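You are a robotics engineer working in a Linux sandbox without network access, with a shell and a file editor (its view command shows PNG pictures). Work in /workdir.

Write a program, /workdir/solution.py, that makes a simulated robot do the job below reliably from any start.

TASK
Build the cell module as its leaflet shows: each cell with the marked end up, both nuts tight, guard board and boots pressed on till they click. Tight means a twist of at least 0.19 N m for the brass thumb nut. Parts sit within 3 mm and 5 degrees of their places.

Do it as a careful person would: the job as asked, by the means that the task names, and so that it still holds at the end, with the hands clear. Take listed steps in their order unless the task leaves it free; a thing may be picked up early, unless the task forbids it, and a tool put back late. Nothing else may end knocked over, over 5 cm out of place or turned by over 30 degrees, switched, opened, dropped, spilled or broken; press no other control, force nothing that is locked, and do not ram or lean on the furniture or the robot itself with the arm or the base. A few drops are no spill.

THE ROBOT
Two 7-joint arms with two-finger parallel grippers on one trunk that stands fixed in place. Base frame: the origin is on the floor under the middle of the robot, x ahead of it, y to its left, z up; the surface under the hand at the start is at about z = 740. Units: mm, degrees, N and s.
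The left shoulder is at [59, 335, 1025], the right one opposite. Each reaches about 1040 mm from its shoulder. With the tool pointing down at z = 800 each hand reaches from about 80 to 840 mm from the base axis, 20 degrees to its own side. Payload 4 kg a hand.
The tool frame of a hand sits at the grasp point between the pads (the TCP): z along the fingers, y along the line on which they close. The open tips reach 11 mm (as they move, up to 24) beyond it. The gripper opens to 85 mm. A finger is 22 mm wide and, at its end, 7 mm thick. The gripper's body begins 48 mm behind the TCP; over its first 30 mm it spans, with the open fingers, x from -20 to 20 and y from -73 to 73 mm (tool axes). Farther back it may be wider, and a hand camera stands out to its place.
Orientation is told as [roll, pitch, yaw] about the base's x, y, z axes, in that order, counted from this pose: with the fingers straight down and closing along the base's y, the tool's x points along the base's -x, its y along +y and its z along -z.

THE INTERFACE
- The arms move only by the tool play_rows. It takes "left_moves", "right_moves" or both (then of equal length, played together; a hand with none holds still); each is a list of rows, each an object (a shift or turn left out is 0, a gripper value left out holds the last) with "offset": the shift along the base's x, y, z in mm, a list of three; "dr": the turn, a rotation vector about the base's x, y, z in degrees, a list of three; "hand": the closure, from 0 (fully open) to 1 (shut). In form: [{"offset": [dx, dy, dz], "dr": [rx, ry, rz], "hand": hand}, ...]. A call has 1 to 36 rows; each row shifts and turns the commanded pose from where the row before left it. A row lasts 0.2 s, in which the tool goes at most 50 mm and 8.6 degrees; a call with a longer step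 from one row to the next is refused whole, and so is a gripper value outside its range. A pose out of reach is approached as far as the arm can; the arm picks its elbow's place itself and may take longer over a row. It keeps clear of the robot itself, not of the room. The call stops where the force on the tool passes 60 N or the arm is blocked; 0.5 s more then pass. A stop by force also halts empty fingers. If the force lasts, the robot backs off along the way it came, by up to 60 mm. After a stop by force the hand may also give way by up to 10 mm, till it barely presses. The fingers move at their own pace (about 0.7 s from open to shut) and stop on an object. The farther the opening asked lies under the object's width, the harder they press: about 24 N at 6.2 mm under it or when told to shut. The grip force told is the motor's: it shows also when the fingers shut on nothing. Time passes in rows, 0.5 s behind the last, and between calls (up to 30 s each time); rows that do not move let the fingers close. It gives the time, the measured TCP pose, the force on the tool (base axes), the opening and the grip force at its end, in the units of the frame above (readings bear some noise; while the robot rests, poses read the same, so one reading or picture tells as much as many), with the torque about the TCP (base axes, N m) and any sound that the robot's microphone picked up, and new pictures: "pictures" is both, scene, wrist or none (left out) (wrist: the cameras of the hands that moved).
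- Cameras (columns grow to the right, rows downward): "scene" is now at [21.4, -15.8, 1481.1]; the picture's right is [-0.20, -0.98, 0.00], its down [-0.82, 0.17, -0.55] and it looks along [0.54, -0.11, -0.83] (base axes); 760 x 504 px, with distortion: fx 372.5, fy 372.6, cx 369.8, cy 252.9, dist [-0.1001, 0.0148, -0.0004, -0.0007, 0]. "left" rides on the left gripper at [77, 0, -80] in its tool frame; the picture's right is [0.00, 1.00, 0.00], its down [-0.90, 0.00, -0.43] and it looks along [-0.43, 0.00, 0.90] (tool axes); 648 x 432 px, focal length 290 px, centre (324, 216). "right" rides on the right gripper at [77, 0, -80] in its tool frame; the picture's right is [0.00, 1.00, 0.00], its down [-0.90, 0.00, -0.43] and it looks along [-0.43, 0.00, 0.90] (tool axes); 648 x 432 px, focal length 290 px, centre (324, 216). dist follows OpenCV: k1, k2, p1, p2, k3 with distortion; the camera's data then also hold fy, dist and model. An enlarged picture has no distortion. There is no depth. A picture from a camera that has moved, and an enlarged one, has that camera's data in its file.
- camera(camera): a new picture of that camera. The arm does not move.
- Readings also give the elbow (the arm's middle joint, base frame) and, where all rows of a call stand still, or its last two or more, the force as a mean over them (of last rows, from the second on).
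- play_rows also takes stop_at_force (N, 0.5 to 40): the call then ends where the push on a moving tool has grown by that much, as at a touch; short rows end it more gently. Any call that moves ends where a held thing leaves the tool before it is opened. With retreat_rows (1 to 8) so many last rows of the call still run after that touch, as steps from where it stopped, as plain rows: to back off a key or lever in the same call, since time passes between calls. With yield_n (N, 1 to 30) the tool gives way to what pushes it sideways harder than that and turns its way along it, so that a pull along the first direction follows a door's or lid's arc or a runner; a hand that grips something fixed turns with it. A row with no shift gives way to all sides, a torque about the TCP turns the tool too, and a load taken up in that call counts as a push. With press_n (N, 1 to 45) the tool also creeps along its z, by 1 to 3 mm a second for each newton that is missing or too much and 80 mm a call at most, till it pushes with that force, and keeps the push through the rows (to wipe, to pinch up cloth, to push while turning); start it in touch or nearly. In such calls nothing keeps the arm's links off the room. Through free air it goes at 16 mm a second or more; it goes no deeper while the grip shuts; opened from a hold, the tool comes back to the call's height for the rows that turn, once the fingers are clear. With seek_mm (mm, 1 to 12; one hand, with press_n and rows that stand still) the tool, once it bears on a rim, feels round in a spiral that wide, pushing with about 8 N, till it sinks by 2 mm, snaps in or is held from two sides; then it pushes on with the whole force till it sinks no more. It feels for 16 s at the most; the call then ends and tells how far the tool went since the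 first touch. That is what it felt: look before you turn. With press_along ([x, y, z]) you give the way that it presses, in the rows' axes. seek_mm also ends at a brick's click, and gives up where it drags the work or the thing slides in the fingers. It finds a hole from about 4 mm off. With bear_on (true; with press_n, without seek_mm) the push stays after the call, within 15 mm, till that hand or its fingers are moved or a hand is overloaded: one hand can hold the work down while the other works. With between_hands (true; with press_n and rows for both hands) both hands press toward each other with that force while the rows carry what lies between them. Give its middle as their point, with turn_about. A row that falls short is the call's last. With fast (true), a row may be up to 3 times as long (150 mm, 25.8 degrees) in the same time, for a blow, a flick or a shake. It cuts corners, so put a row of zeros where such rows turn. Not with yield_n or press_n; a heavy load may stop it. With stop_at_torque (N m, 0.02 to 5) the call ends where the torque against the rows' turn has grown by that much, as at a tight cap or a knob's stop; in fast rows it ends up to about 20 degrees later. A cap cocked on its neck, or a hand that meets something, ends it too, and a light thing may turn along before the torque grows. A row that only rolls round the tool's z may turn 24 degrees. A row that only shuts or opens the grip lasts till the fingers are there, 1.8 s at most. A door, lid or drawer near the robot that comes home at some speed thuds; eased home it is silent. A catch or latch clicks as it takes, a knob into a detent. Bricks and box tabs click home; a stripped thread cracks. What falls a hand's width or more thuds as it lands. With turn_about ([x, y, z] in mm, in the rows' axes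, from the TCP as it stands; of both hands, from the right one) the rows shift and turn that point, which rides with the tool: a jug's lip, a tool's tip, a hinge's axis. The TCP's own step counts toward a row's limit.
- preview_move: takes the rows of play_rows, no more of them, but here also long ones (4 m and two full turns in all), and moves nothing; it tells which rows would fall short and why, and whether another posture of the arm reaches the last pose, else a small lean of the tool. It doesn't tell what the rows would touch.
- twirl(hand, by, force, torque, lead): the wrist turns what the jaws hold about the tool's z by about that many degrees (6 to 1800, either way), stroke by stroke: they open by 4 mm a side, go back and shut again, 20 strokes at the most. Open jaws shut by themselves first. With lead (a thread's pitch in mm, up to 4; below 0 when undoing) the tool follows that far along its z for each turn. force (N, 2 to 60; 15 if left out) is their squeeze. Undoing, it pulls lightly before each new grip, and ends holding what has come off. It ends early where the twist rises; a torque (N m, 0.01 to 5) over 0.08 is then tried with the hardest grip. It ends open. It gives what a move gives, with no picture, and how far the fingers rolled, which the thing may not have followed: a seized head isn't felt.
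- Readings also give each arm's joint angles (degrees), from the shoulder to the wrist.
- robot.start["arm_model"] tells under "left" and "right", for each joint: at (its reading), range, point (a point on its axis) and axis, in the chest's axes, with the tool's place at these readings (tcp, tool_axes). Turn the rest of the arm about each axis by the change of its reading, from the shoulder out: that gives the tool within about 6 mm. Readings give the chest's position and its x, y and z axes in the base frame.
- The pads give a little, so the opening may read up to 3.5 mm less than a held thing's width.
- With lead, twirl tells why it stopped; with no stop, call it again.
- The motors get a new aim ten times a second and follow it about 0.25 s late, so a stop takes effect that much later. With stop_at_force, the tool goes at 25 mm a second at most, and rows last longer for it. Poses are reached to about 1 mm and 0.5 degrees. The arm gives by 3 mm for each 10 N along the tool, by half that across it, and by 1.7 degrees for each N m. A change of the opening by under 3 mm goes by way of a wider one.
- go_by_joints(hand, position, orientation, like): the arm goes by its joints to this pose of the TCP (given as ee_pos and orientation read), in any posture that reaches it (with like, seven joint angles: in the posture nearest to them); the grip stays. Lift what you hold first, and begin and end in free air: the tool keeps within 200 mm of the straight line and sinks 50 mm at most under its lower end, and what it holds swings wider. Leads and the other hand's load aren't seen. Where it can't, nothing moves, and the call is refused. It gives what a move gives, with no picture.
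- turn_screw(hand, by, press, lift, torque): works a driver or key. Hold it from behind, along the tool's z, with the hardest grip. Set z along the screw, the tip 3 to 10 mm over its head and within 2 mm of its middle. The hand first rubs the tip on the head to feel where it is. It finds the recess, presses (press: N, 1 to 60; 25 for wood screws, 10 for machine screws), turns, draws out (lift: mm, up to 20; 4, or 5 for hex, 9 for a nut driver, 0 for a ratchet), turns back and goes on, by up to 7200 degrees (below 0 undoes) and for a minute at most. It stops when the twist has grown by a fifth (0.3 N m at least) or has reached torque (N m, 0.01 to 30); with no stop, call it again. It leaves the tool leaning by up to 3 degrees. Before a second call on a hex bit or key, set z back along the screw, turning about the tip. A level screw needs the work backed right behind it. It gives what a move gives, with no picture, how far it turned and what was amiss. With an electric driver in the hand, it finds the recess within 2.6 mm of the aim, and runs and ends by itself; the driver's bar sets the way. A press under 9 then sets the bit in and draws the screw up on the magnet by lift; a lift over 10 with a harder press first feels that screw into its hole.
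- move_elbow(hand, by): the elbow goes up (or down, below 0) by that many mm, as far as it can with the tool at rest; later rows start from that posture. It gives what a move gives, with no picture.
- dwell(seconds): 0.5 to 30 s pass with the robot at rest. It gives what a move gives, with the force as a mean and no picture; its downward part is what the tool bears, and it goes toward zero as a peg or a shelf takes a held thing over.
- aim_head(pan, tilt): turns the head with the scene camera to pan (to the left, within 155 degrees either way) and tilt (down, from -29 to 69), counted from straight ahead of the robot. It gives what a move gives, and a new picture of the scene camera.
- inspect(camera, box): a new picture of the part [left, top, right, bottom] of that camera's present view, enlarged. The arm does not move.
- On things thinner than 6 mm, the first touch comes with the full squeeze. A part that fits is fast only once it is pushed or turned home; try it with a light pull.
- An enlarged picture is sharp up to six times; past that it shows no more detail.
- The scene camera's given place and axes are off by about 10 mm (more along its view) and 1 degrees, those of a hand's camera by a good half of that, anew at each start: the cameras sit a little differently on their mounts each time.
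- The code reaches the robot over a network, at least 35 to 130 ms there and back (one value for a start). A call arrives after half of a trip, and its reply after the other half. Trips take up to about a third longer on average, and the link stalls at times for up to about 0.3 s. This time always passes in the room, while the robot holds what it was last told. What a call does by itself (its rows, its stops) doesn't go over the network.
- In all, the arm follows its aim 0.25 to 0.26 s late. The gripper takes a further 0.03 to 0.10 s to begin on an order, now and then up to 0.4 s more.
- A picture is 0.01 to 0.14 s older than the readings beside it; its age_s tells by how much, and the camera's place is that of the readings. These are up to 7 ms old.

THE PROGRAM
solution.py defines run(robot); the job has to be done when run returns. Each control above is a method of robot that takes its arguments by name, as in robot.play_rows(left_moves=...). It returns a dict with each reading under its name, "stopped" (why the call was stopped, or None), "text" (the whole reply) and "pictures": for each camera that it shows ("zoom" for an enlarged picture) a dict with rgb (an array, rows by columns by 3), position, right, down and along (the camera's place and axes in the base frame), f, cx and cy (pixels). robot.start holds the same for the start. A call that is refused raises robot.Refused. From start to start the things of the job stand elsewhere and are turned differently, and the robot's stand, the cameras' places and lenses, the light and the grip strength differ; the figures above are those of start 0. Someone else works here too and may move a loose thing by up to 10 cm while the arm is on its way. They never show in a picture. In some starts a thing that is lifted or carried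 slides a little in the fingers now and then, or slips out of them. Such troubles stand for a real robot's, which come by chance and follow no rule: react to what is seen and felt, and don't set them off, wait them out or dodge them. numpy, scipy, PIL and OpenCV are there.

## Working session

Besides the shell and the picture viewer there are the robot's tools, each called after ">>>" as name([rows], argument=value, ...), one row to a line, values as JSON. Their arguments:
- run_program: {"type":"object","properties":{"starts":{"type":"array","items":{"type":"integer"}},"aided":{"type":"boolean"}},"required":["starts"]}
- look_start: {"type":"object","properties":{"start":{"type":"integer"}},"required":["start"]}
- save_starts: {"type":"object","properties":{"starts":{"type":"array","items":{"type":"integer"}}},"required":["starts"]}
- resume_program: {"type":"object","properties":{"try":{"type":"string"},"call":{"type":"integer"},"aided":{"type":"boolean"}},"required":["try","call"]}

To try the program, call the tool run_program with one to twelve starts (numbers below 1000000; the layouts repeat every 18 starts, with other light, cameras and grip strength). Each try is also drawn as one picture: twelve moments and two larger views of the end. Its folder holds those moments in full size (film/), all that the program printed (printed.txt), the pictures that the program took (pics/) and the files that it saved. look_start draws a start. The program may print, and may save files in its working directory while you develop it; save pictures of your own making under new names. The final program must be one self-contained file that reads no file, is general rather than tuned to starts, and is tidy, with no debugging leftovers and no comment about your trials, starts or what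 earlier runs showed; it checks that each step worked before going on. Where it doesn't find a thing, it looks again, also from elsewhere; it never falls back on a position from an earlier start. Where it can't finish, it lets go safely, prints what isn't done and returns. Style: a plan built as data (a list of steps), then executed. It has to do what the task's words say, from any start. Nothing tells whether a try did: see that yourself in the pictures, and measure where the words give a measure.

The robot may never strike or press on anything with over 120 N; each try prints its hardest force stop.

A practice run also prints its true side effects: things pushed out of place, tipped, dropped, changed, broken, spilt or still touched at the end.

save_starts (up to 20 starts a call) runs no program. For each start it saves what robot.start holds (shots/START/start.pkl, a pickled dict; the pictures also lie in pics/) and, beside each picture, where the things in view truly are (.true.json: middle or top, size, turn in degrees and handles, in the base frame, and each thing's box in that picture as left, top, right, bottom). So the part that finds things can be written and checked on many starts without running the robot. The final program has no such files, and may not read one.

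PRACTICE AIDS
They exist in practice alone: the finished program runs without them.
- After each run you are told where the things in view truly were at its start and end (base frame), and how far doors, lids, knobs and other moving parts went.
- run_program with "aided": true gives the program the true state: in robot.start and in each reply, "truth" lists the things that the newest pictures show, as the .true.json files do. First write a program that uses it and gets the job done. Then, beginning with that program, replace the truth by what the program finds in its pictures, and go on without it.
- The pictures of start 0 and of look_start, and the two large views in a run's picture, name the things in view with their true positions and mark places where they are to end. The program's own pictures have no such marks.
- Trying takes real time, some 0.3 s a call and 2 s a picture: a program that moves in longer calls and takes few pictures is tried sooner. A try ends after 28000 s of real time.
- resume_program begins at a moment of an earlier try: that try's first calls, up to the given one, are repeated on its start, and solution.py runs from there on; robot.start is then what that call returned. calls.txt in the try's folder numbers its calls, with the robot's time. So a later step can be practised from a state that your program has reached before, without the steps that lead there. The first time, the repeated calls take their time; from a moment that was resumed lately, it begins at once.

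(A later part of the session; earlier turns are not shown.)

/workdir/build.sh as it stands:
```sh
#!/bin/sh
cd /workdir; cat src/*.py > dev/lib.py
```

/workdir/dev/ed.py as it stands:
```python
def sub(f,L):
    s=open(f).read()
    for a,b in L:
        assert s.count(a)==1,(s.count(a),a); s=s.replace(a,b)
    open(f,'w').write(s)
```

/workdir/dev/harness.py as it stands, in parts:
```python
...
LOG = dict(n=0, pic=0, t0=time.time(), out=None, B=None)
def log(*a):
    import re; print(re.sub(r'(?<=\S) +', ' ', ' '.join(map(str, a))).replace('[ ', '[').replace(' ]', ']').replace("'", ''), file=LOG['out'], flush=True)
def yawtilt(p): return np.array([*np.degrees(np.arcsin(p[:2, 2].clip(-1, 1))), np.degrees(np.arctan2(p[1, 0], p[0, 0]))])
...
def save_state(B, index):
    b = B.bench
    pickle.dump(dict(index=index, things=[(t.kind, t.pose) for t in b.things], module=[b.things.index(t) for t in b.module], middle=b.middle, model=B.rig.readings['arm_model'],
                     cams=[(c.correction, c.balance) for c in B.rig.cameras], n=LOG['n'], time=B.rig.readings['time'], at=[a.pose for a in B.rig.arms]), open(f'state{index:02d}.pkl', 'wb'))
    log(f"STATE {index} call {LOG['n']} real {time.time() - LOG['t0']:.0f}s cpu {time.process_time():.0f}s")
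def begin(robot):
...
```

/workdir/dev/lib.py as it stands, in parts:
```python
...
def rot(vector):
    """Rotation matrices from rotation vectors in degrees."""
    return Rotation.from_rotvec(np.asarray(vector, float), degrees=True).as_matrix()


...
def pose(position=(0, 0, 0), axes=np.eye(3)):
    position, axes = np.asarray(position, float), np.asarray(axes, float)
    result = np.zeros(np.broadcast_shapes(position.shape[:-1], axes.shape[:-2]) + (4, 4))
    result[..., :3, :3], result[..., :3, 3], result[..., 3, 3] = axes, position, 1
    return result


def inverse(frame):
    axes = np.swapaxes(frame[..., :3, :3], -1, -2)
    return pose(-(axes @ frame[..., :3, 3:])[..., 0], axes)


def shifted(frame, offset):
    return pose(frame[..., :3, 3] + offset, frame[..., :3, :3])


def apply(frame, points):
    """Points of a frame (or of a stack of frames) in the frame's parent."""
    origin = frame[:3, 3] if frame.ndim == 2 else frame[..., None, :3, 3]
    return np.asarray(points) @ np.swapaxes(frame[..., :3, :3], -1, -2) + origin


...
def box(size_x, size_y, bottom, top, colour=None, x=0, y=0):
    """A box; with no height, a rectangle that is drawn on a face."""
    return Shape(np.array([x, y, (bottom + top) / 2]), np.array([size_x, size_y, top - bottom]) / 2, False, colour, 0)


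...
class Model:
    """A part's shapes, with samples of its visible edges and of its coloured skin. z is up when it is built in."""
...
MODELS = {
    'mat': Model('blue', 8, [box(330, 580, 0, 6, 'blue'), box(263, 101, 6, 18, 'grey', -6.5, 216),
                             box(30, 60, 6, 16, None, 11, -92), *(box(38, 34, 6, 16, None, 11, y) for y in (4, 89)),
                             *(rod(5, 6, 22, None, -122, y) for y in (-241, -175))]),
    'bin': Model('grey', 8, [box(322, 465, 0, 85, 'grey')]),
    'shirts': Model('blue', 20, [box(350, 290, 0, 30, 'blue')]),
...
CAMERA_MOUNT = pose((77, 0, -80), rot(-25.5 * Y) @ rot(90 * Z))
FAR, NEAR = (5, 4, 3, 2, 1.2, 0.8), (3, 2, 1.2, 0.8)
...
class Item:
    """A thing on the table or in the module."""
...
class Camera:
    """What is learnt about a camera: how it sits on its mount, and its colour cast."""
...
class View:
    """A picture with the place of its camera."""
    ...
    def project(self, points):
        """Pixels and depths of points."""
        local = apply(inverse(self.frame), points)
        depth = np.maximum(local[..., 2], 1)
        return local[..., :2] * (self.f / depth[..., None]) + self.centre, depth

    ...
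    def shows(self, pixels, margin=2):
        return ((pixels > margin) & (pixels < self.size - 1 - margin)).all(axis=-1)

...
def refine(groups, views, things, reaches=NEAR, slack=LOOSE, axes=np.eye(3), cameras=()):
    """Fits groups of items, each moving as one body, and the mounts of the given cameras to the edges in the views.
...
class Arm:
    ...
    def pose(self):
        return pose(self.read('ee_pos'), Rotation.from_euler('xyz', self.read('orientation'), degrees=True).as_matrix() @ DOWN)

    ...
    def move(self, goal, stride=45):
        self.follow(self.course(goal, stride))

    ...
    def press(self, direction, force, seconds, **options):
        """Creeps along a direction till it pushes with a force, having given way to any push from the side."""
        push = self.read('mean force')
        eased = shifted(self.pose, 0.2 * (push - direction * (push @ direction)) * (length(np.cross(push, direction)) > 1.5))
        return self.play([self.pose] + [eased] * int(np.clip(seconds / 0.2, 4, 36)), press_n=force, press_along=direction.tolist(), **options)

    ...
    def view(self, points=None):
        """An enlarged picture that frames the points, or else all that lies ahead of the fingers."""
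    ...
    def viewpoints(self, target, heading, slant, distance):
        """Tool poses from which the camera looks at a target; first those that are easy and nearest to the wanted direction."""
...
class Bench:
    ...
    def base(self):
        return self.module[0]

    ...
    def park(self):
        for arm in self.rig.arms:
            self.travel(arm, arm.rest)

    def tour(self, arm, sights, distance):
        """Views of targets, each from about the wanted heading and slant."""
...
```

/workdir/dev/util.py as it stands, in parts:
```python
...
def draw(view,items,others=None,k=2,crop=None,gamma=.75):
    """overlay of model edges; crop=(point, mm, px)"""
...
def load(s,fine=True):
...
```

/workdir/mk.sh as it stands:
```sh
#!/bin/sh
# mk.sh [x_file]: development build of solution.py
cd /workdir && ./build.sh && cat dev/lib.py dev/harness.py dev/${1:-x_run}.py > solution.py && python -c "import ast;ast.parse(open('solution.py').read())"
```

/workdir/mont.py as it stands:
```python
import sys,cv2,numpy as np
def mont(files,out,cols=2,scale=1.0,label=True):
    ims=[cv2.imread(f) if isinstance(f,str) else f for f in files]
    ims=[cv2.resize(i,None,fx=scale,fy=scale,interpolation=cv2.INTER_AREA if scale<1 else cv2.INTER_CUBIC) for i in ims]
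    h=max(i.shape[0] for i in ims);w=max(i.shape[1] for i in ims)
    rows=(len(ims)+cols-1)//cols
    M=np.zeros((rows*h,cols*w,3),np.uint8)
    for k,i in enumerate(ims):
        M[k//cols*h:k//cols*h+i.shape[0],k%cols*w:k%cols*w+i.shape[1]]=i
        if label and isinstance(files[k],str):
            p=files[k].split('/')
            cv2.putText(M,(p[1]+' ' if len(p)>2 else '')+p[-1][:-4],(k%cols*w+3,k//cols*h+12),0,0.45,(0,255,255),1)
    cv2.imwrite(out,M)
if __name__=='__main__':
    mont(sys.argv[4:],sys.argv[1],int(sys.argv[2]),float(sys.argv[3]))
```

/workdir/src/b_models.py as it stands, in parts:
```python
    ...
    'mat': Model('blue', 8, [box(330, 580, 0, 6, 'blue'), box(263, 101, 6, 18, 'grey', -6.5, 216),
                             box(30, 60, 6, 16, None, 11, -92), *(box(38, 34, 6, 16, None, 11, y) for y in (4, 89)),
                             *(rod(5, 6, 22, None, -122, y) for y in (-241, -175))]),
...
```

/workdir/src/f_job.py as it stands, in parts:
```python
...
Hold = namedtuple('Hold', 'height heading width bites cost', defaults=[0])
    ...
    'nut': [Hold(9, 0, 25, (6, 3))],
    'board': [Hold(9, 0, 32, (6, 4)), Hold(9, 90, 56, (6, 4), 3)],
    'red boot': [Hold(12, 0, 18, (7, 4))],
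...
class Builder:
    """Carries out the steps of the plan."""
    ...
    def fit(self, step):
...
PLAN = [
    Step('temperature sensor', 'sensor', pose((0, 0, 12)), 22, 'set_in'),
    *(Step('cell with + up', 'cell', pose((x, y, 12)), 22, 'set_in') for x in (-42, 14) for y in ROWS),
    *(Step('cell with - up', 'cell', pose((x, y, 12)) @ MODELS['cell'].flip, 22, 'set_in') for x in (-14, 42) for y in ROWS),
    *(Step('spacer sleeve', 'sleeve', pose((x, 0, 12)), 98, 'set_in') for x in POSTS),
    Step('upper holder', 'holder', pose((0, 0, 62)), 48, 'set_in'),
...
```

```bash
cd /workdir; cat dev/util.py; ls runs | tail -20; ls runs/018* | head -40; ls dev dev/cache shots
```

```text
import os
os.environ['OMP_NUM_THREADS']=os.environ['OPENBLAS_NUM_THREADS']='1'
import pickle,glob,sys,time,json
sys.path[:0]=['/workdir','/workdir/dev']
from lib import *
import lib
from mont import mont
cv2.setNumThreads(1)
np.set_printoptions(suppress=True,linewidth=200,precision=2)
def draw(view,items,others=None,k=2,crop=None,gamma=.75):
    """overlay of model edges; crop=(point, mm, px)"""
    im=(255*(view.rgb[:,:,::-1]/255.)**gamma).astype(np.uint8)
    if crop is None: A=np.array([[k,0,(k-1)/2],[0,k,(k-1)/2]],float); sz=tuple(int(v*k) for v in view.size)
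    else:
        u,z=view.project(np.array(crop[0],float)); k=crop[2]/(crop[1]*view.f/z); A=np.array([[k,0,crop[2]/2-k*u[0]],[0,k,crop[2]/2-k*u[1]]]); sz=(crop[2],crop[2])
    im=cv2.warpAffine(im,A,sz,flags=cv2.INTER_CUBIC)
    for it in items:
        l,f=it.model.outline(apply(inverse(it.pose),view.eye)); P=apply(it.pose,l)[f]
        P=P[~Solids.union([it.solids,view.blockers,solids_of(others or [],it)]).hides(P+unit(view.eye-P)*np.minimum(it.model.limbs[f],3)[:,None],view.eye)]
        for u in view.project(P)[0]@A[:,:2].T+A[:,2]:
            if abs(u).max()<5000: cv2.circle(im,(int(u[0]*16),int(u[1]*16)),12,(255,0,255),-1,cv2.LINE_AA,4)
    return im
KIND={'module base':'base','temperature sensor':'sensor','teal cell':'cell','spacer sleeve':'sleeve','upper cell holder':'holder','copper bus plate':'plate','clamp cover':'cover'}
def survey_log(s): return pickle.load(open(glob.glob(f'/workdir/runs/00[56]_start{s}/log.pkl')[0],'rb'))
def truth(s):
    T={}
    for c in ('scene','left','right'):
        for t in json.load(open(f'/workdir/shots/{s}/pics/000_{c}.true.json'))['things']: T[(t['name'],tuple(t['centre']))]=t
    return list(T.values())
def mkview(cam,l):
    v=View.__new__(View); v.camera=cam; v.rgb=l['rgb']; v.given=l['given']; v.f=l['f']; v.centre=l['centre']; v.size=np.array(v.rgb.shape[1::-1]); v.blockers=Solids(*l['blockers']) if 'blockers' in l else Solids([],[],[]); return v
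NEW=[18,21,22,24,25,29,30,31,32,35]
def load(s,fine=True):
    cams={n:Camera() for n in ('left','right','scene')}; cams['first']=cams['scene']
    if s>=18:
        L=pickle.load(open(f'/workdir/runs/012_start{s}/log.pkl','rb'))
        V=[mkview(cams[l['name']],l) for l in L['views']][1:]
    else:
        V=[View(cams[l['h']],l['pic'],None if l['h']=='scene' else pose(*l['pose'])@CAMERA_MOUNT) for l in survey_log(s) if 'dist' not in l['pic']]
    T=truth(s%18); mid=np.mean([t['centre'] for t in T if 'plate' in t['name']],axis=0)+[-11,-46,0]
    f=f'/workdir/dev/cache/cal{s}.pkl'
    if not os.path.exists(f):
        calibrate_mounts(V,mid); pickle.dump({n:c.correction for n,c in cams.items()},open(f,'wb'))
    if fine and os.path.exists(f[:-4]+'b.pkl'): f=f[:-4]+'b.pkl'
    for n,c in pickle.load(open(f,'rb')).items(): cams[n].correction=c
    del cams['first']
    if hasattr(lib,'balance_colours'): lib.balance_colours(V)
    return V,cams,mid,T
def loadfit(f):
    L=pickle.load(open(f,'rb')); V=[]
    for l in L['views']:
        c=Camera(); c.balance=l['balance']; V.append(mkview(c,l))
    T=[Item(*t) for t in L['things']]
    return V,T,[T[i] for i in L['group']],L['before']
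012_start22
012_start23
012_start24
012_start25
012_start28
012_start29
012_start30
012_start31
012_start32
012_start35
013_start15
014_start15
015_start15
015_start6
016_start15
017_start6
018_start1
018_start2
018_start6
018_start8
runs/018_start1:
calls.txt
film
film.png
fit001.jpg
fit001.pkl
fit002.jpg
fit002.pkl
fit003.jpg
fit003.pkl
fit004.jpg
fit004.pkl
fit005.jpg
fit005.pkl
fit006.jpg
fit006.pkl
fit007.jpg
fit007.pkl
fit008.jpg
fit008.pkl
fit009.jpg
fit009.pkl
fit010.jpg
fit010.pkl
fit011.jpg
fit011.pkl
fit012.jpg
fit012.pkl
fit013.jpg
fit013.pkl
fit014.jpg
fit014.pkl
fit015.jpg
fit015.pkl
fit016.jpg
fit016.pkl
fit017.jpg
fit017.pkl
fit018.jpg
fit018.pkl
dev:
KEEP
ba0.py
cache
cal1.py
det.py
det1.py
det2.py
dims.pkl
dims.py
dz.py
ed.py
env.py
env2.py
env3.py
env4.py
grip.py
h0.py
harness.py
lib.py
odd.py
ov.py
pv.py
pv2.py
t.py
util.py
x_run.py
x_survey.py
x_tip.py

dev/cache:
cal0.pkl
cal0b.pkl
cal1.pkl
cal10.pkl
cal10b.pkl
cal11.pkl
cal11b.pkl
cal12.pkl
cal12b.pkl
cal13.pkl
cal13b.pkl
cal14.pkl
cal14b.pkl
cal15.pkl
cal15b.pkl
cal16.pkl
cal16b.pkl
cal17.pkl
cal17b.pkl
cal18.pkl
cal18b.pkl
cal1b.pkl
cal2.pkl
cal21.pkl
cal21b.pkl
cal22.pkl
cal22b.pkl
cal24.pkl
cal24b.pkl
cal25.pkl
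cal25b.pkl
cal29.pkl
cal29b.pkl
cal2b.pkl
cal3.pkl
cal30.pkl
cal30b.pkl
cal31.pkl
cal31b.pkl
cal32.pkl
cal32b.pkl
cal35.pkl
cal35b.pkl
cal3b.pkl
cal4.pkl
cal4b.pkl
cal5.pkl
cal5b.pkl
cal6.pkl
cal6b.pkl
cal7.pkl
cal7b.pkl
cal8.pkl
cal8b.pkl
cal9.pkl
cal9b.pkl
items0.pkl
items1.pkl
items10.pkl
items11.pkl
items12.pkl
items13.pkl
items14.pkl
items15.pkl
items16.pkl
items17.pkl
items18.pkl
items2.pkl
items21.pkl
items22.pkl
items24.pkl
items25.pkl
items29.pkl
items3.pkl
items30.pkl
items31.pkl
items32.pkl
items35.pkl
items4.pkl
items5.pkl
items6.pkl
items7.pkl
items8.pkl
items9.pkl

shots:
0
1
10
11
12
13
14
15
16
17
2
3
4
5
6
7
8
9
```

View /workdir/start0/pics/000_scene.png

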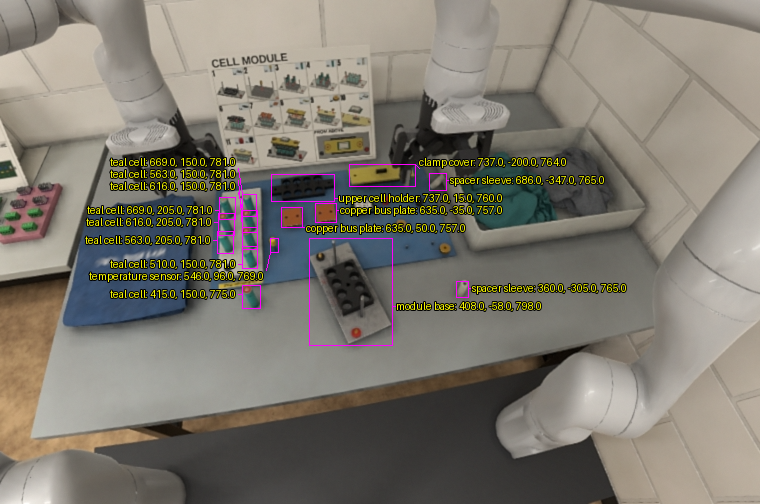

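```bash
cd /workdir && tail -45 runs/018_start2/out.txt | cut -c1-220; head -30 runs/018_start2/out.txt | cut -c1-150 | tail -5; grep -n "^board\|^red\|^black\|^mat\|^base" runs/018_start*/out.txt; ls runs/018_start2/pics | head -40; cat mont.py
```

```text
  fit76 screw_on nut at [372.7 -3. 849.5] moved [0.01 0.02 -1.81] [-0. 0. -0.] agree [0.64 0.99]
[72.5 0.03 99.79]
  #426 t1124 r twirl {by: 540, torque: 0.26, lead: 1.0} F [-0.2 0.3 0.] w35.5 L[71.5 2.4 99.4][2.6 -2. 152.1] STOP the twist at the wrist rose to the torque asked for {fingers rolled: 11.0, strokes: 2}
time: 1123.6
left_ee_pos: [398.1, 505.8, 1085.6]
left_orientation: [0.3, -0.1, 90.4]
left_ft_force: [-0.3, -0.1, -0.1]
left_mean force: [0.12, -0.05, 0.01]
left_ft_torque: [0.02, -0.04, 0.01]
left_opening: 61.4
left_finger_force: 0.1
left_joint angles: [-21.5, 9.6, 7.3, 88.6, -1.0, 82.1, 118.4]
left_elbow: [126.6, 360.1, 1440.0]
right_ee_pos: [372.2, -4.4, 870.2]
right_orientation: [-2.6, -4.1, 48.9]
right_ft_force: [0.2, -0.2, -0.1]
right_mean force: [-0.17, 0.33, 0.02]
right_ft_torque: [-0.05, 0.01, -0.01]
right_opening: 35.5
right_finger_force: 0.0
right_joint angles: [76.8, 33.0, 42.6, 106.2, -27.5, 46.9, -152.4]
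right_elbow: [123.0, -105.2, 1373.4]
chest position: [-0.1, 0.1, 1024.9]
chest axes: [[1.0, 0.0, 0.0], [0.0, 1.0, 0.0], [0.0, 0.0, 1.0]]
head pan, tilt: [1.1, 52.7]
fingers rolled: 11.0
strokes: 2
stopped: the twist at the wrist rose to the torque asked for [372.2 -4.4 870.2]
  fit77 screw_on nut at [372.7 -2.9 849.5] moved [0. 0.02 -0.02] [-0. 0. -0.] agree [0.62 0.99]
[72.48 0.02 99.77]
  #428 t1125 r dwell {seconds: 0.5} F [0.1 -0.1 -0.1] w35.5 
  #429 t1126 r 1 [0. -0. -0.] F [0.1 0.1 -0.2] w35.5 
  #430 t1127 r 3 [0. 0. 0.] F [0.1 -0.2 -0.3] w30.5 
  #431 t1129 r 6 [-2.8 -0. 59.9] F [-0.3 -0. 0.6] w30.5 
  fit78 check base at [391.3 67.2 798.9] moved [-0.51 -0.36 -0.] [-0. -0.01 -0.37] agree [0.39 0.86]
STATE 17 call 432 real 1084s cpu 121s
STEP 17 guard board
Traceback (most recent call last):
  File "solution.py", line 1298, in run
    B.fit(PLAN[index])
    ~~~~~^^^^^^^^^^^^^
  File "solution.py", line 1150, in fit
    raise Trouble(fthere is no way to grip the {step.kind})
<run_path>.Trouble: there is no way to grip the board

  #48 t132 r 5 [0.8 -0.2 0.] F [0. 0.2 -0.1] w85.0 
  #50 t137 r 21 [27.5 27.2 1.4] F [0.1 0. 0.3] w85.0 
  #52 t142 r 19 [-42.1 28. -1.9] F [-0. 0.2 -0.1] w85.0 
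  #54 t148 r 20 [18.9 -601.6 164.5] F [-0.3 -0.4 0.4] w85.0 
  #55 t153 l 22 [-30. -453.6 -163.2] F [0.1 -0.4 -0.2] w85.3 
runs/018_start1/out.txt:32:mat [671.25 0.54 750.8] [0.27 0.05 -0.79]
runs/018_start1/out.txt:36:base [462.15 -115.43 799.23] [-4.03 0.07 91.46]
runs/018_start1/out.txt:49:board [680.85 -92.92 758.99] [-3.87 -0.63 89.71]
runs/018_start1/out.txt:53:red boot [674.3 -175.98 754.97] [-1.47 1.04 79.2]
runs/018_start1/out.txt:54:black boot [671.69 -142.95 754.6] [-0.63 0.45 56.61]
runs/018_start2/out.txt:36:mat [625.05 11.46 750.32] [0.19 -0.1 0.06]
runs/018_start2/out.txt:40:base [393.35 67.44 798.99] [-2.65 -0.02 -103.31]
runs/018_start2/out.txt:53:board [635.96 -81.69 758.53] [-4.18 0.31 90.01]
runs/018_start2/out.txt:57:red boot [626.16 -135.6 756.58] [-0.53 1.33 86.56]
runs/018_start2/out.txt:58:black boot [630.24 -206.62 756.27] [-0.73 2.43 12.82]
runs/018_start6/out.txt:31:mat [624.79 -88.49 750.66] [0.22 -0.03 0.02]
runs/018_start6/out.txt:35:base [508.04 -57.86 801.88] [-0.13 0.06 76.25]
runs/018_start6/out.txt:48:board [635.52 -181.77 758.96] [-2.29 0.66 89.68]
runs/018_start6/out.txt:52:red boot [654.12 -290.83 754.99] [-0.76 1.78 96.42]
runs/018_start6/out.txt:53:black boot [710.42 -374.66 754.54] [-3.88 0.03 -52.45]
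runs/018_start8/out.txt:31:mat [674.52 11.57 750.51] [0.17 0.06 -0.07]
runs/018_start8/out.txt:35:base [472.31 -74.86 799.] [-1.78 0.03 1.19]
runs/018_start8/out.txt:48:board [685.64 -81.65 758.72] [-3.53 0.21 89.86]
runs/018_start8/out.txt:52:red boot [730.99 -153.83 755.36] [-0.19 1.3 -86.6]
runs/018_start8/out.txt:53:black boot [706.93 -190.8 754.49] [-0.64 0. -20.88]
000_left.json
000_left.png
000_right.json
000_right.png
000_scene.json
000_scene.png
004_scene.json
004_scene.png
005_zoom.json
005_zoom.png
008_scene.json
008_scene.png
009_zoom.json
009_zoom.png
010_zoom.json
010_zoom.png
011_zoom.json
011_zoom.png
012_zoom.json
012_zoom.png
015_zoom.json
015_zoom.png
018_zoom.json
018_zoom.png
020_zoom.json
020_zoom.png
023_zoom.json
023_zoom.png
025_zoom.json
025_zoom.png
028_zoom.json
028_zoom.png
030_zoom.json
030_zoom.png
035_zoom.json
035_zoom.png
038_zoom.json
038_zoom.png
040_zoom.json
040_zoom.png
import sys,cv2,numpy as np
def mont(files,out,cols=2,scale=1.0,label=True):
    ims=[cv2.imread(f) if isinstance(f,str) else f for f in files]
    ims=[cv2.resize(i,None,fx=scale,fy=scale,interpolation=cv2.INTER_AREA if scale<1 else cv2.INTER_CUBIC) for i in ims]
    h=max(i.shape[0] for i in ims);w=max(i.shape[1] for i in ims)
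    rows=(len(ims)+cols-1)//cols
    M=np.zeros((rows*h,cols*w,3),np.uint8)
    for k,i in enumerate(ims):
        M[k//cols*h:k//cols*h+i.shape[0],k%cols*w:k%cols*w+i.shape[1]]=i
        if label and isinstance(files[k],str):
            p=files[k].split('/')
            cv2.putText(M,(p[1]+' ' if len(p)>2 else '')+p[-1][:-4],(k%cols*w+3,k//cols*h+12),0,0.45,(0,255,255),1)
    cv2.imwrite(out,M)
if __name__=='__main__':
    mont(sys.argv[4:],sys.argv[1],int(sys.argv[2]),float(sys.argv[3]))
```

```bash
cd /workdir && ./build.sh && cat > dev/b1.py <<'E'
from util import *
L=pickle.load(open('/workdir/runs/007_start0/log.pkl','rb'))
print(len(L), L[0].keys())
things=[Item(*t) if not isinstance(t,Item) else t for t in pickle.load(open('/workdir/dev/cache/items0.pkl','rb'))]
b=[t for t in things if t.kind=='board'][0]
print(b.centre)
cam=Camera(); cam.correction=pickle.load(open('/workdir/dev/cache/cal0b.pkl','rb'))['right']
ims=[]
for i,l in enumerate(L):
    if l['h']!='right': continue
    v=View(cam,l['pic'],pose(*l['pose'])@CAMERA_MOUNT)
    u,z=v.project(b.centre)
    if v.shows(u,60): print(i,u,z,v.f); ims.append(draw(v,[],crop=(b.centre,100,500)))
mont(ims[:9],'/tmp/a.png',3,1)
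E
cd dev && python b1.py
```

```text
36 dict_keys(['h', 'pic', 'pose', 'truth'])
[ 635.31 -132.16  758.87]
6 [308.98 170.43] 211.52949074606488 869.8
7 [396.23 210.72] 222.56869452412093 869.8
8 [397.3 223. ] 220.27925030164937 869.8
```

View /tmp/a.png

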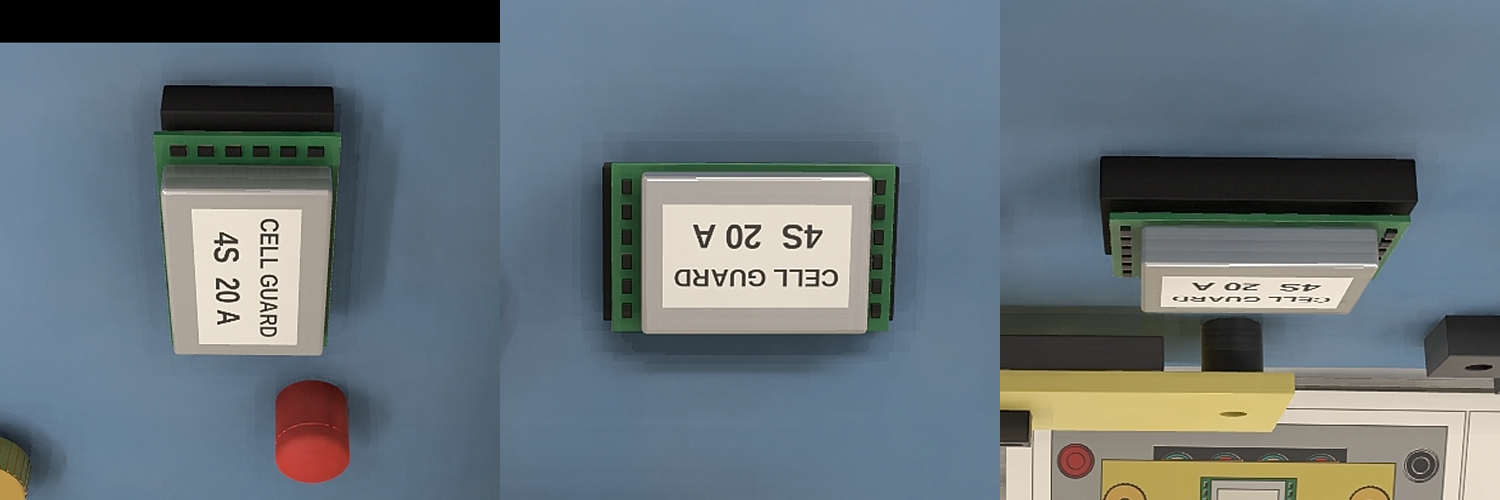

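```bash
cd /workdir && cat dev/dims.py dev/dz.py && cat > dev/b1.py <<'E'
from util import *
L=pickle.load(open('/workdir/runs/007_start0/log.pkl','rb'))
T={}
for l in L:
    tr=l['truth']
    for t in (tr if isinstance(tr,list) else tr.get('things',[]) if tr else []):
        T[(t['name'],tuple(t['centre']))]=t
for k,t in T.items():
    if 'cell' not in k[0] or 'holder' in k[0]: print({a:b for a,b in t.items() if a not in('box','boxes')})
E
cd dev && python b1.py
```

```text
from util import *
cam=Camera(); cam.correction=pose([-4.6,-4.6,-3.4],rot([-.28,.8,-.19]))
L=[e for e in pickle.load(open('runs/007_start0/log.pkl','rb')) if e['h']=='right']
V=[View(cam,e['pic']) for e in L]
def P(x,y,z,yaw=0): return pose((x,y,z),rot(yaw*Z))
I=[Item('base',pose((408,-58,798),rot(-2*Y)@rot(-165*Z))@pose((0,0,-55))),Item('sensor',P(546,96,746)),Item('cell',P(415,150,740)),Item('sleeve',P(360,-305,740)),Item('holder',P(737,15,746,-90)),Item('plate',P(635,50,756,-90)),Item('plate',P(635,-35,756,-90)),Item('cover',P(737,-200,746,-90)),Item('board',P(635,-130,748,-90))]
def at(v,u,z):
    d=v.frame[:3,:3]@np.r_[(np.array(u)-v.centre)/v.f,1]; return v.eye+d*(z-v.eye[2])/d[2]
I+=[Item('nut',pose(at(V[19],(390,220),760)-14*Z)),Item('red boot',pose(at(V[7],(150,270),766)-20*Z))]
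oth=lambda it: Solids.union(i.solids for i in I if i is not it)
refine(I,V,oth,(5,4,3,3)); refine(I,V,oth,(3,2,2,1.2,1,.8,.6),[cam])
print(cam.correction[:3,3],rotvec(cam.correction[:3,:3]))
for it in I:
    print(it.kind,it.pose[:3,3],rotvec(it.pose[:3,:3]),'tilt',angle(it.pose[:3,2],Z).round(2))
    if len(sys.argv)>2 and it.kind not in sys.argv[2:]: continue
    ms=[m for m in (match_edges(it,v,float(sys.argv[1]),oth(it)) for v in V) if m]
    pts,n,e,w,s=[np.concatenate(c) for c in zip(*ms)]; sc=length(n); n=unit(n)@it.pose[:3,:3]; e=e/sc; loc=apply(inverse(it.pose),pts)
    for k,sh in enumerate(it.model.shapes):
        m=it.model.owners[s]==k
        if m.sum()<5: continue
        u=(loc[m]-sh.centre)/np.maximum(sh.half,1e-6); N=n[m]; t=(u[:,2]+1)/2 if sh.half[2] else np.ones(m.sum())
        J=np.c_[N[:,0],N[:,1],N[:,0]*u[:,0]/2,N[:,1]*u[:,1]/2,N[:,2]*(1-t),N[:,2]*t]
        if sh.round: J[:,2]+=J[:,3];J[:,3]=0
        x=np.zeros(6)
        for wd in (2,1.5,1,.7,.5,.3,.3,.2,.2):
            tr=w[m]/(1+((e[m]-J@x)/wd)**2)**2; x=np.linalg.solve(J.T@(J*tr[:,None])+.05*np.eye(6),J.T@(e[m]*tr))
        cur=np.r_[sh.centre[:2],2*sh.half[:2],sh.centre[2]-sh.half[2],sh.centre[2]+sh.half[2]]
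        print('   ','rod' if sh.round else 'box',(cur+x).round(1),'sup',tr.mean().round(2))
pickle.dump(([(i.kind,i.pose) for i in I],cam.correction),open('dev/dims.pkl','wb'))
from util import *
# dz.py kind files: per-shape, per-level offsets (dz, outward)
kind=sys.argv[1]; acc={}
for f in sys.argv[2:]:
    V,T,G,_=loadfit(f)
    for it in G:
      if it.kind==kind:
        for v in V:
            m=match_edges(it,v,2.5,solids_of(T,it))
            if m is None: continue
            M=it.model; R=it.pose[:3,:3]
            for k,s in enumerate(m.samples):
                out=(M.firsts[s]+M.seconds[s])*[1,1,0]
                if length(out)<.1: out=(apply(inverse(it.pose),m.points[k])-M.shapes[M.owners[s]].centre)*[1,1,0]
                key=(M.owners[s],'side' if abs(M.tangents[s][2])>.9 else round(M.points[s][2]+M.limbs[s],1))
                acc.setdefault(key,[]).append((m.normals[k]@R[:,2],m.normals[k]@(R@unit(out)),m.errors[k],m.weights[k]))
for key,a in sorted(acc.items(),key=lambda x:(x[0][0],str(x[0][1]))):
    a=np.array(a); r=least_squares(lambda x:np.append((a[:,:2]@x-a[:,2])*a[:,3],x*.1),[0,0],loss='cauchy',f_scale=.7)
    sh=MODELS[kind].shapes[key[0]]
    print(sh.centre,sh.half*2,key[1],len(a),'dz,dr',r.x,'res',np.median(abs(r.fun)).round(2))Traceback (most recent call last):
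  File "/workdir/dev/b1.py", line 5, in <module>
    tr=l['truth']
       ~^^^^^^^^^
KeyError: 'truth'
```

```bash
cd /workdir/dev && sed -i "s/tr=l\['truth'\]/tr=l.get('truth')/" b1.py && python b1.py; grep -h -o '"name": "[^"]*"' ../shots/*/pics/*.true.json | sort | uniq -c
```

```text
{'name': 'module base', 'centre': [408.0, -58.0, 798.0], 'size': [230.0, 100.0, 110.0], 'yaw': -165.0, 'tilt': 2, 'foot_top_z': [740.0, 857.0]}
{'name': 'temperature sensor', 'centre': [546.0, 96.0, 769.0], 'size': [12.0, 12.0, 46.0], 'yaw': 177.0, 'tilt': 0, 'foot_top_z': [746.0, 792.0]}
{'name': 'spacer sleeve', 'centre': [360.0, -305.0, 765.0], 'size': [16.0, 16.0, 50.0], 'yaw': 24.0, 'tilt': 0, 'foot_top_z': [740.0, 790.0]}
{'name': 'spacer sleeve', 'centre': [686.0, -347.0, 765.0], 'size': [16.0, 16.0, 50.0], 'yaw': -119.0, 'tilt': 37, 'foot_top_z': [738.0, 791.0]}
{'name': 'upper cell holder', 'centre': [737.0, 15.0, 760.0], 'size': [168.0, 72.0, 29.0], 'yaw': -90.0, 'tilt': 0, 'foot_top_z': [746.0, 775.0]}
{'name': 'copper bus plate', 'centre': [635.0, 50.0, 757.0], 'size': [48.0, 56.0, 2.0], 'yaw': -90.0, 'tilt': 0, 'foot_top_z': [756.0, 758.0]}
{'name': 'copper bus plate', 'centre': [635.0, -35.0, 757.0], 'size': [48.0, 56.0, 2.0], 'yaw': -90.0, 'tilt': 0, 'foot_top_z': [756.0, 758.0]}
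{'name': 'clamp cover', 'centre': [737.0, -200.0, 764.0], 'size': [172.0, 54.0, 35.0], 'yaw': -90.0, 'tilt': 0, 'foot_top_z': [746.0, 781.0]}
     54 "name": "clamp cover"
    108 "name": "copper bus plate"
     54 "name": "module base"
    108 "name": "spacer sleeve"
    432 "name": "teal cell"
     54 "name": "temperature sensor"
     54 "name": "upper cell holder"
```

```bash
cd /workdir/dev && cat > b1.py <<'E'
from util import *
cam=Camera(); cam.correction=pickle.load(open('dims.pkl','rb'))[1]
L=[e for e in pickle.load(open('../runs/007_start0/log.pkl','rb')) if e['h']=='right']
V=[View(cam,e['pic']) for e in L]
I=[Item(*t) for t in pickle.load(open('dims.pkl','rb'))[0]]
b=[t for t in I if t.kind=='board'][0]
print(b.pose)
V=[v for v in V if v.shows(v.project(b.centre)[0],60)]
MODELS['foam']=Model(None,2.5,[box(60,30,0,10)])
f=Item('foam',pose((*b.pose[:2,3],746),rot(90*Z)))
b.pose=pose(b.pose[:3,3],rot(90*Z))
refine([[b],[f]],V,[b,f],FAR,(10,10,10,.01,.01,5))
print(b.pose[:3,3],f.pose[:3,3])
mont([draw(v,[b,f],[b,f],crop=(b.centre,80,600),gamma=.6) for v in V],'/tmp/a.png',3,1)
E
python b1.py
```

```text
[[  -0.      1.     -0.    634.85]
 [  -1.     -0.      0.   -132.42]
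 [   0.      0.      1.    749.62]
 [   0.      0.      0.      1.  ]]
[ 634.73 -132.39  749.66] [ 635.   -132.28  745.92]
```

View /tmp/a.png

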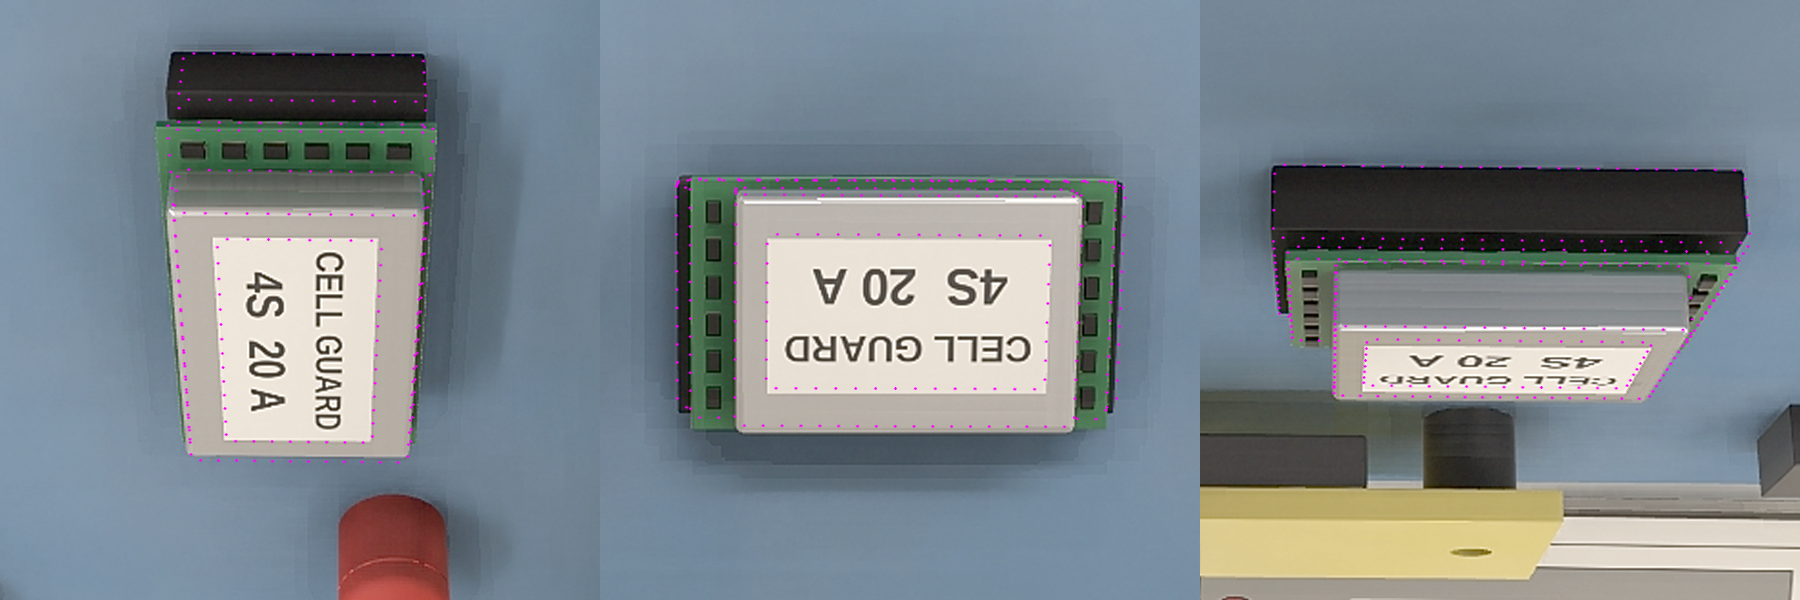

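```bash
cd /workdir
python - <<'E'
import sys; sys.path.insert(0,'dev')
from ed import sub
sub('src/b_models.py',[("box(30, 60, 6, 16, None, 11, -92)","box(30, 60, 6, 14, None, 11, -92)")])
sub('src/f_job.py',[("'board': [Hold(9, 0, 32, (6, 4)), Hold(9, 90, 56, (6, 4), 3)]","'board': [Hold(14, 0, 30, (3,)), Hold(14, 90, 44, (3, 1), 20)]")])
E
cat > dev/x_b.py <<'E'
def side(B, arm, item, headings, fit=True):
    other = [a for a in B.rig.arms if a is not arm][0]
    views = []
    for h in headings:
        tool = other.viewpoints(item.centre, h, 48, 260)[0]
        other.move(shifted(tool, 0 * Z)); views.append(other.view(apply(item.pose, item.model.hull)))
        cv2.imwrite(f'side{LOG["n"]}.jpg', draw(views[-1], [item, *B.bench.module[-3:]], B.bench.things))
    return views
def press_on(self, arm, step):
    down = -self.bench.base.pose[:3, 2]
    arm.press(down, 8, 0.8)
    for force in (8, 8, 12, 16, 20, 26, 32, 38):
        r = arm.press(down, force, 0.8)
        if 'click' in r['text']:
            log(r['text'][-300:]); break
    arm.press(down, 4, 0.8)
    cv2.imwrite(f'on{LOG["n"]}.jpg', draw(arm.view(apply(arm.load.pose, arm.load.model.hull)), [arm.load], self.bench.things))
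Builder.press_on = press_on
def run(robot):
    B, first = begin(robot)
    for index in range(first, len(PLAN)):
        try:
            save_state(B, index); log('STEP', index, PLAN[index].name)
            B.fit(PLAN[index])
        except Exception:
            log(traceback.format_exc())
    b = B.bench; views = []
    for arm in B.rig.arms:
        views += b.tour(arm, [(b.base.pose[:3, 3] + 70 * Z, h * arm.side, 45) for h in (0, -60, -120, 180, 90)], 240)
    for t in b.module[:1] + b.module[-9:]:
        refine([[t]], views, b.things, FAR)
        p = inverse(b.base.pose) @ t.pose; log(t.kind, p[:3, 3], yawtilt(p))
    b.park()
E
./mk.sh x_b
```

```text
(no output)
```

>>> resume_program(try="018_start2", call=432, aided=true)

```text
start 2: the program ran to its end; ended at 1370 s after 120 calls; force stops 0; side effects: none; picture: runs/019_start2/film.png
truly, at the start (base frame, mm): module base middle [393.0, 67.0, 798.0], turned -103.0 degrees; temperature sensor middle [503.0, 7.0, 769.0], turned 52.0 degrees; teal cell middle [445.0, 255.0, 775.0], turned 65.0 degrees; teal cell middle [616.0, 200.0, 781.0], turned 137.0 degrees; teal cell middle [510.0, 200.0, 781.0], turned -176.0 degrees; teal cell middle [669.0, 255.0, 781.0], turned -129.0 degrees; teal cell middle [589.0, -49.0, 781.0], turned -94.0 degrees; teal cell middle [616.0, 255.0, 781.0], turned -35.0 degrees; teal cell middle [563.0, 255.0, 781.0], turned 12.0 degrees; teal cell middle [669.0, 200.0, 781.0], turned 59.0 degrees; spacer sleeve middle [496.0, -37.0, 771.0], turned 33.0 degrees; spacer sleeve middle [571.0, 5.0, 771.0], turned -90.0 degrees; upper cell holder middle [737.0, 65.0, 760.0], turned -90.0 degrees; copper bus plate middle [635.0, 100.0, 757.0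], turned -90.0 degrees; copper bus plate middle [635.0, 15.0, 757.0], turned -90.0 degrees; clamp cover middle [736.0, -164.0, 764.0], turned -111.0 degrees
truly, at the end (base frame, mm): module base middle [392.0, 68.0, 798.0], turned -103.0 degrees; temperature sensor middle [392.0, 68.0, 778.0], turned -173.0 degrees; teal cell middle [409.0, 49.0, 791.0], turned 47.0 degrees; teal cell middle [422.0, 103.0, 791.0], turned -158.0 degrees; teal cell middle [415.0, 77.0, 791.0], turned 173.0 degrees; teal cell middle [374.0, 86.0, 789.0], turned 107.0 degrees; teal cell middle [368.0, 59.0, 789.0], turned -101.0 degrees; teal cell middle [381.0, 113.0, 789.0], turned -118.0 degrees; teal cell middle [361.0, 32.0, 789.0], turned -16.0 degrees; teal cell middle [402.0, 22.0, 790.0], turned 75.0 degrees; spacer sleeve middle [375.0, -2.0, 779.0], turned -73.0 degrees; spacer sleeve middle [409.0, 138.0, 781.0], turned -172.0 degrees; upper cell holder middle [390.0, 68.0, 819.0], turned 77.0 degrees; copper bus plate middle [383.0, 40.0, 826.0], turned -103.0 degrees; copper bus plate middle [396.0, 94.0, 826.0], turned -104.0 degrees; clamp cover middle [389.0, 68.0, 834.0], turned -103.0 degrees
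```

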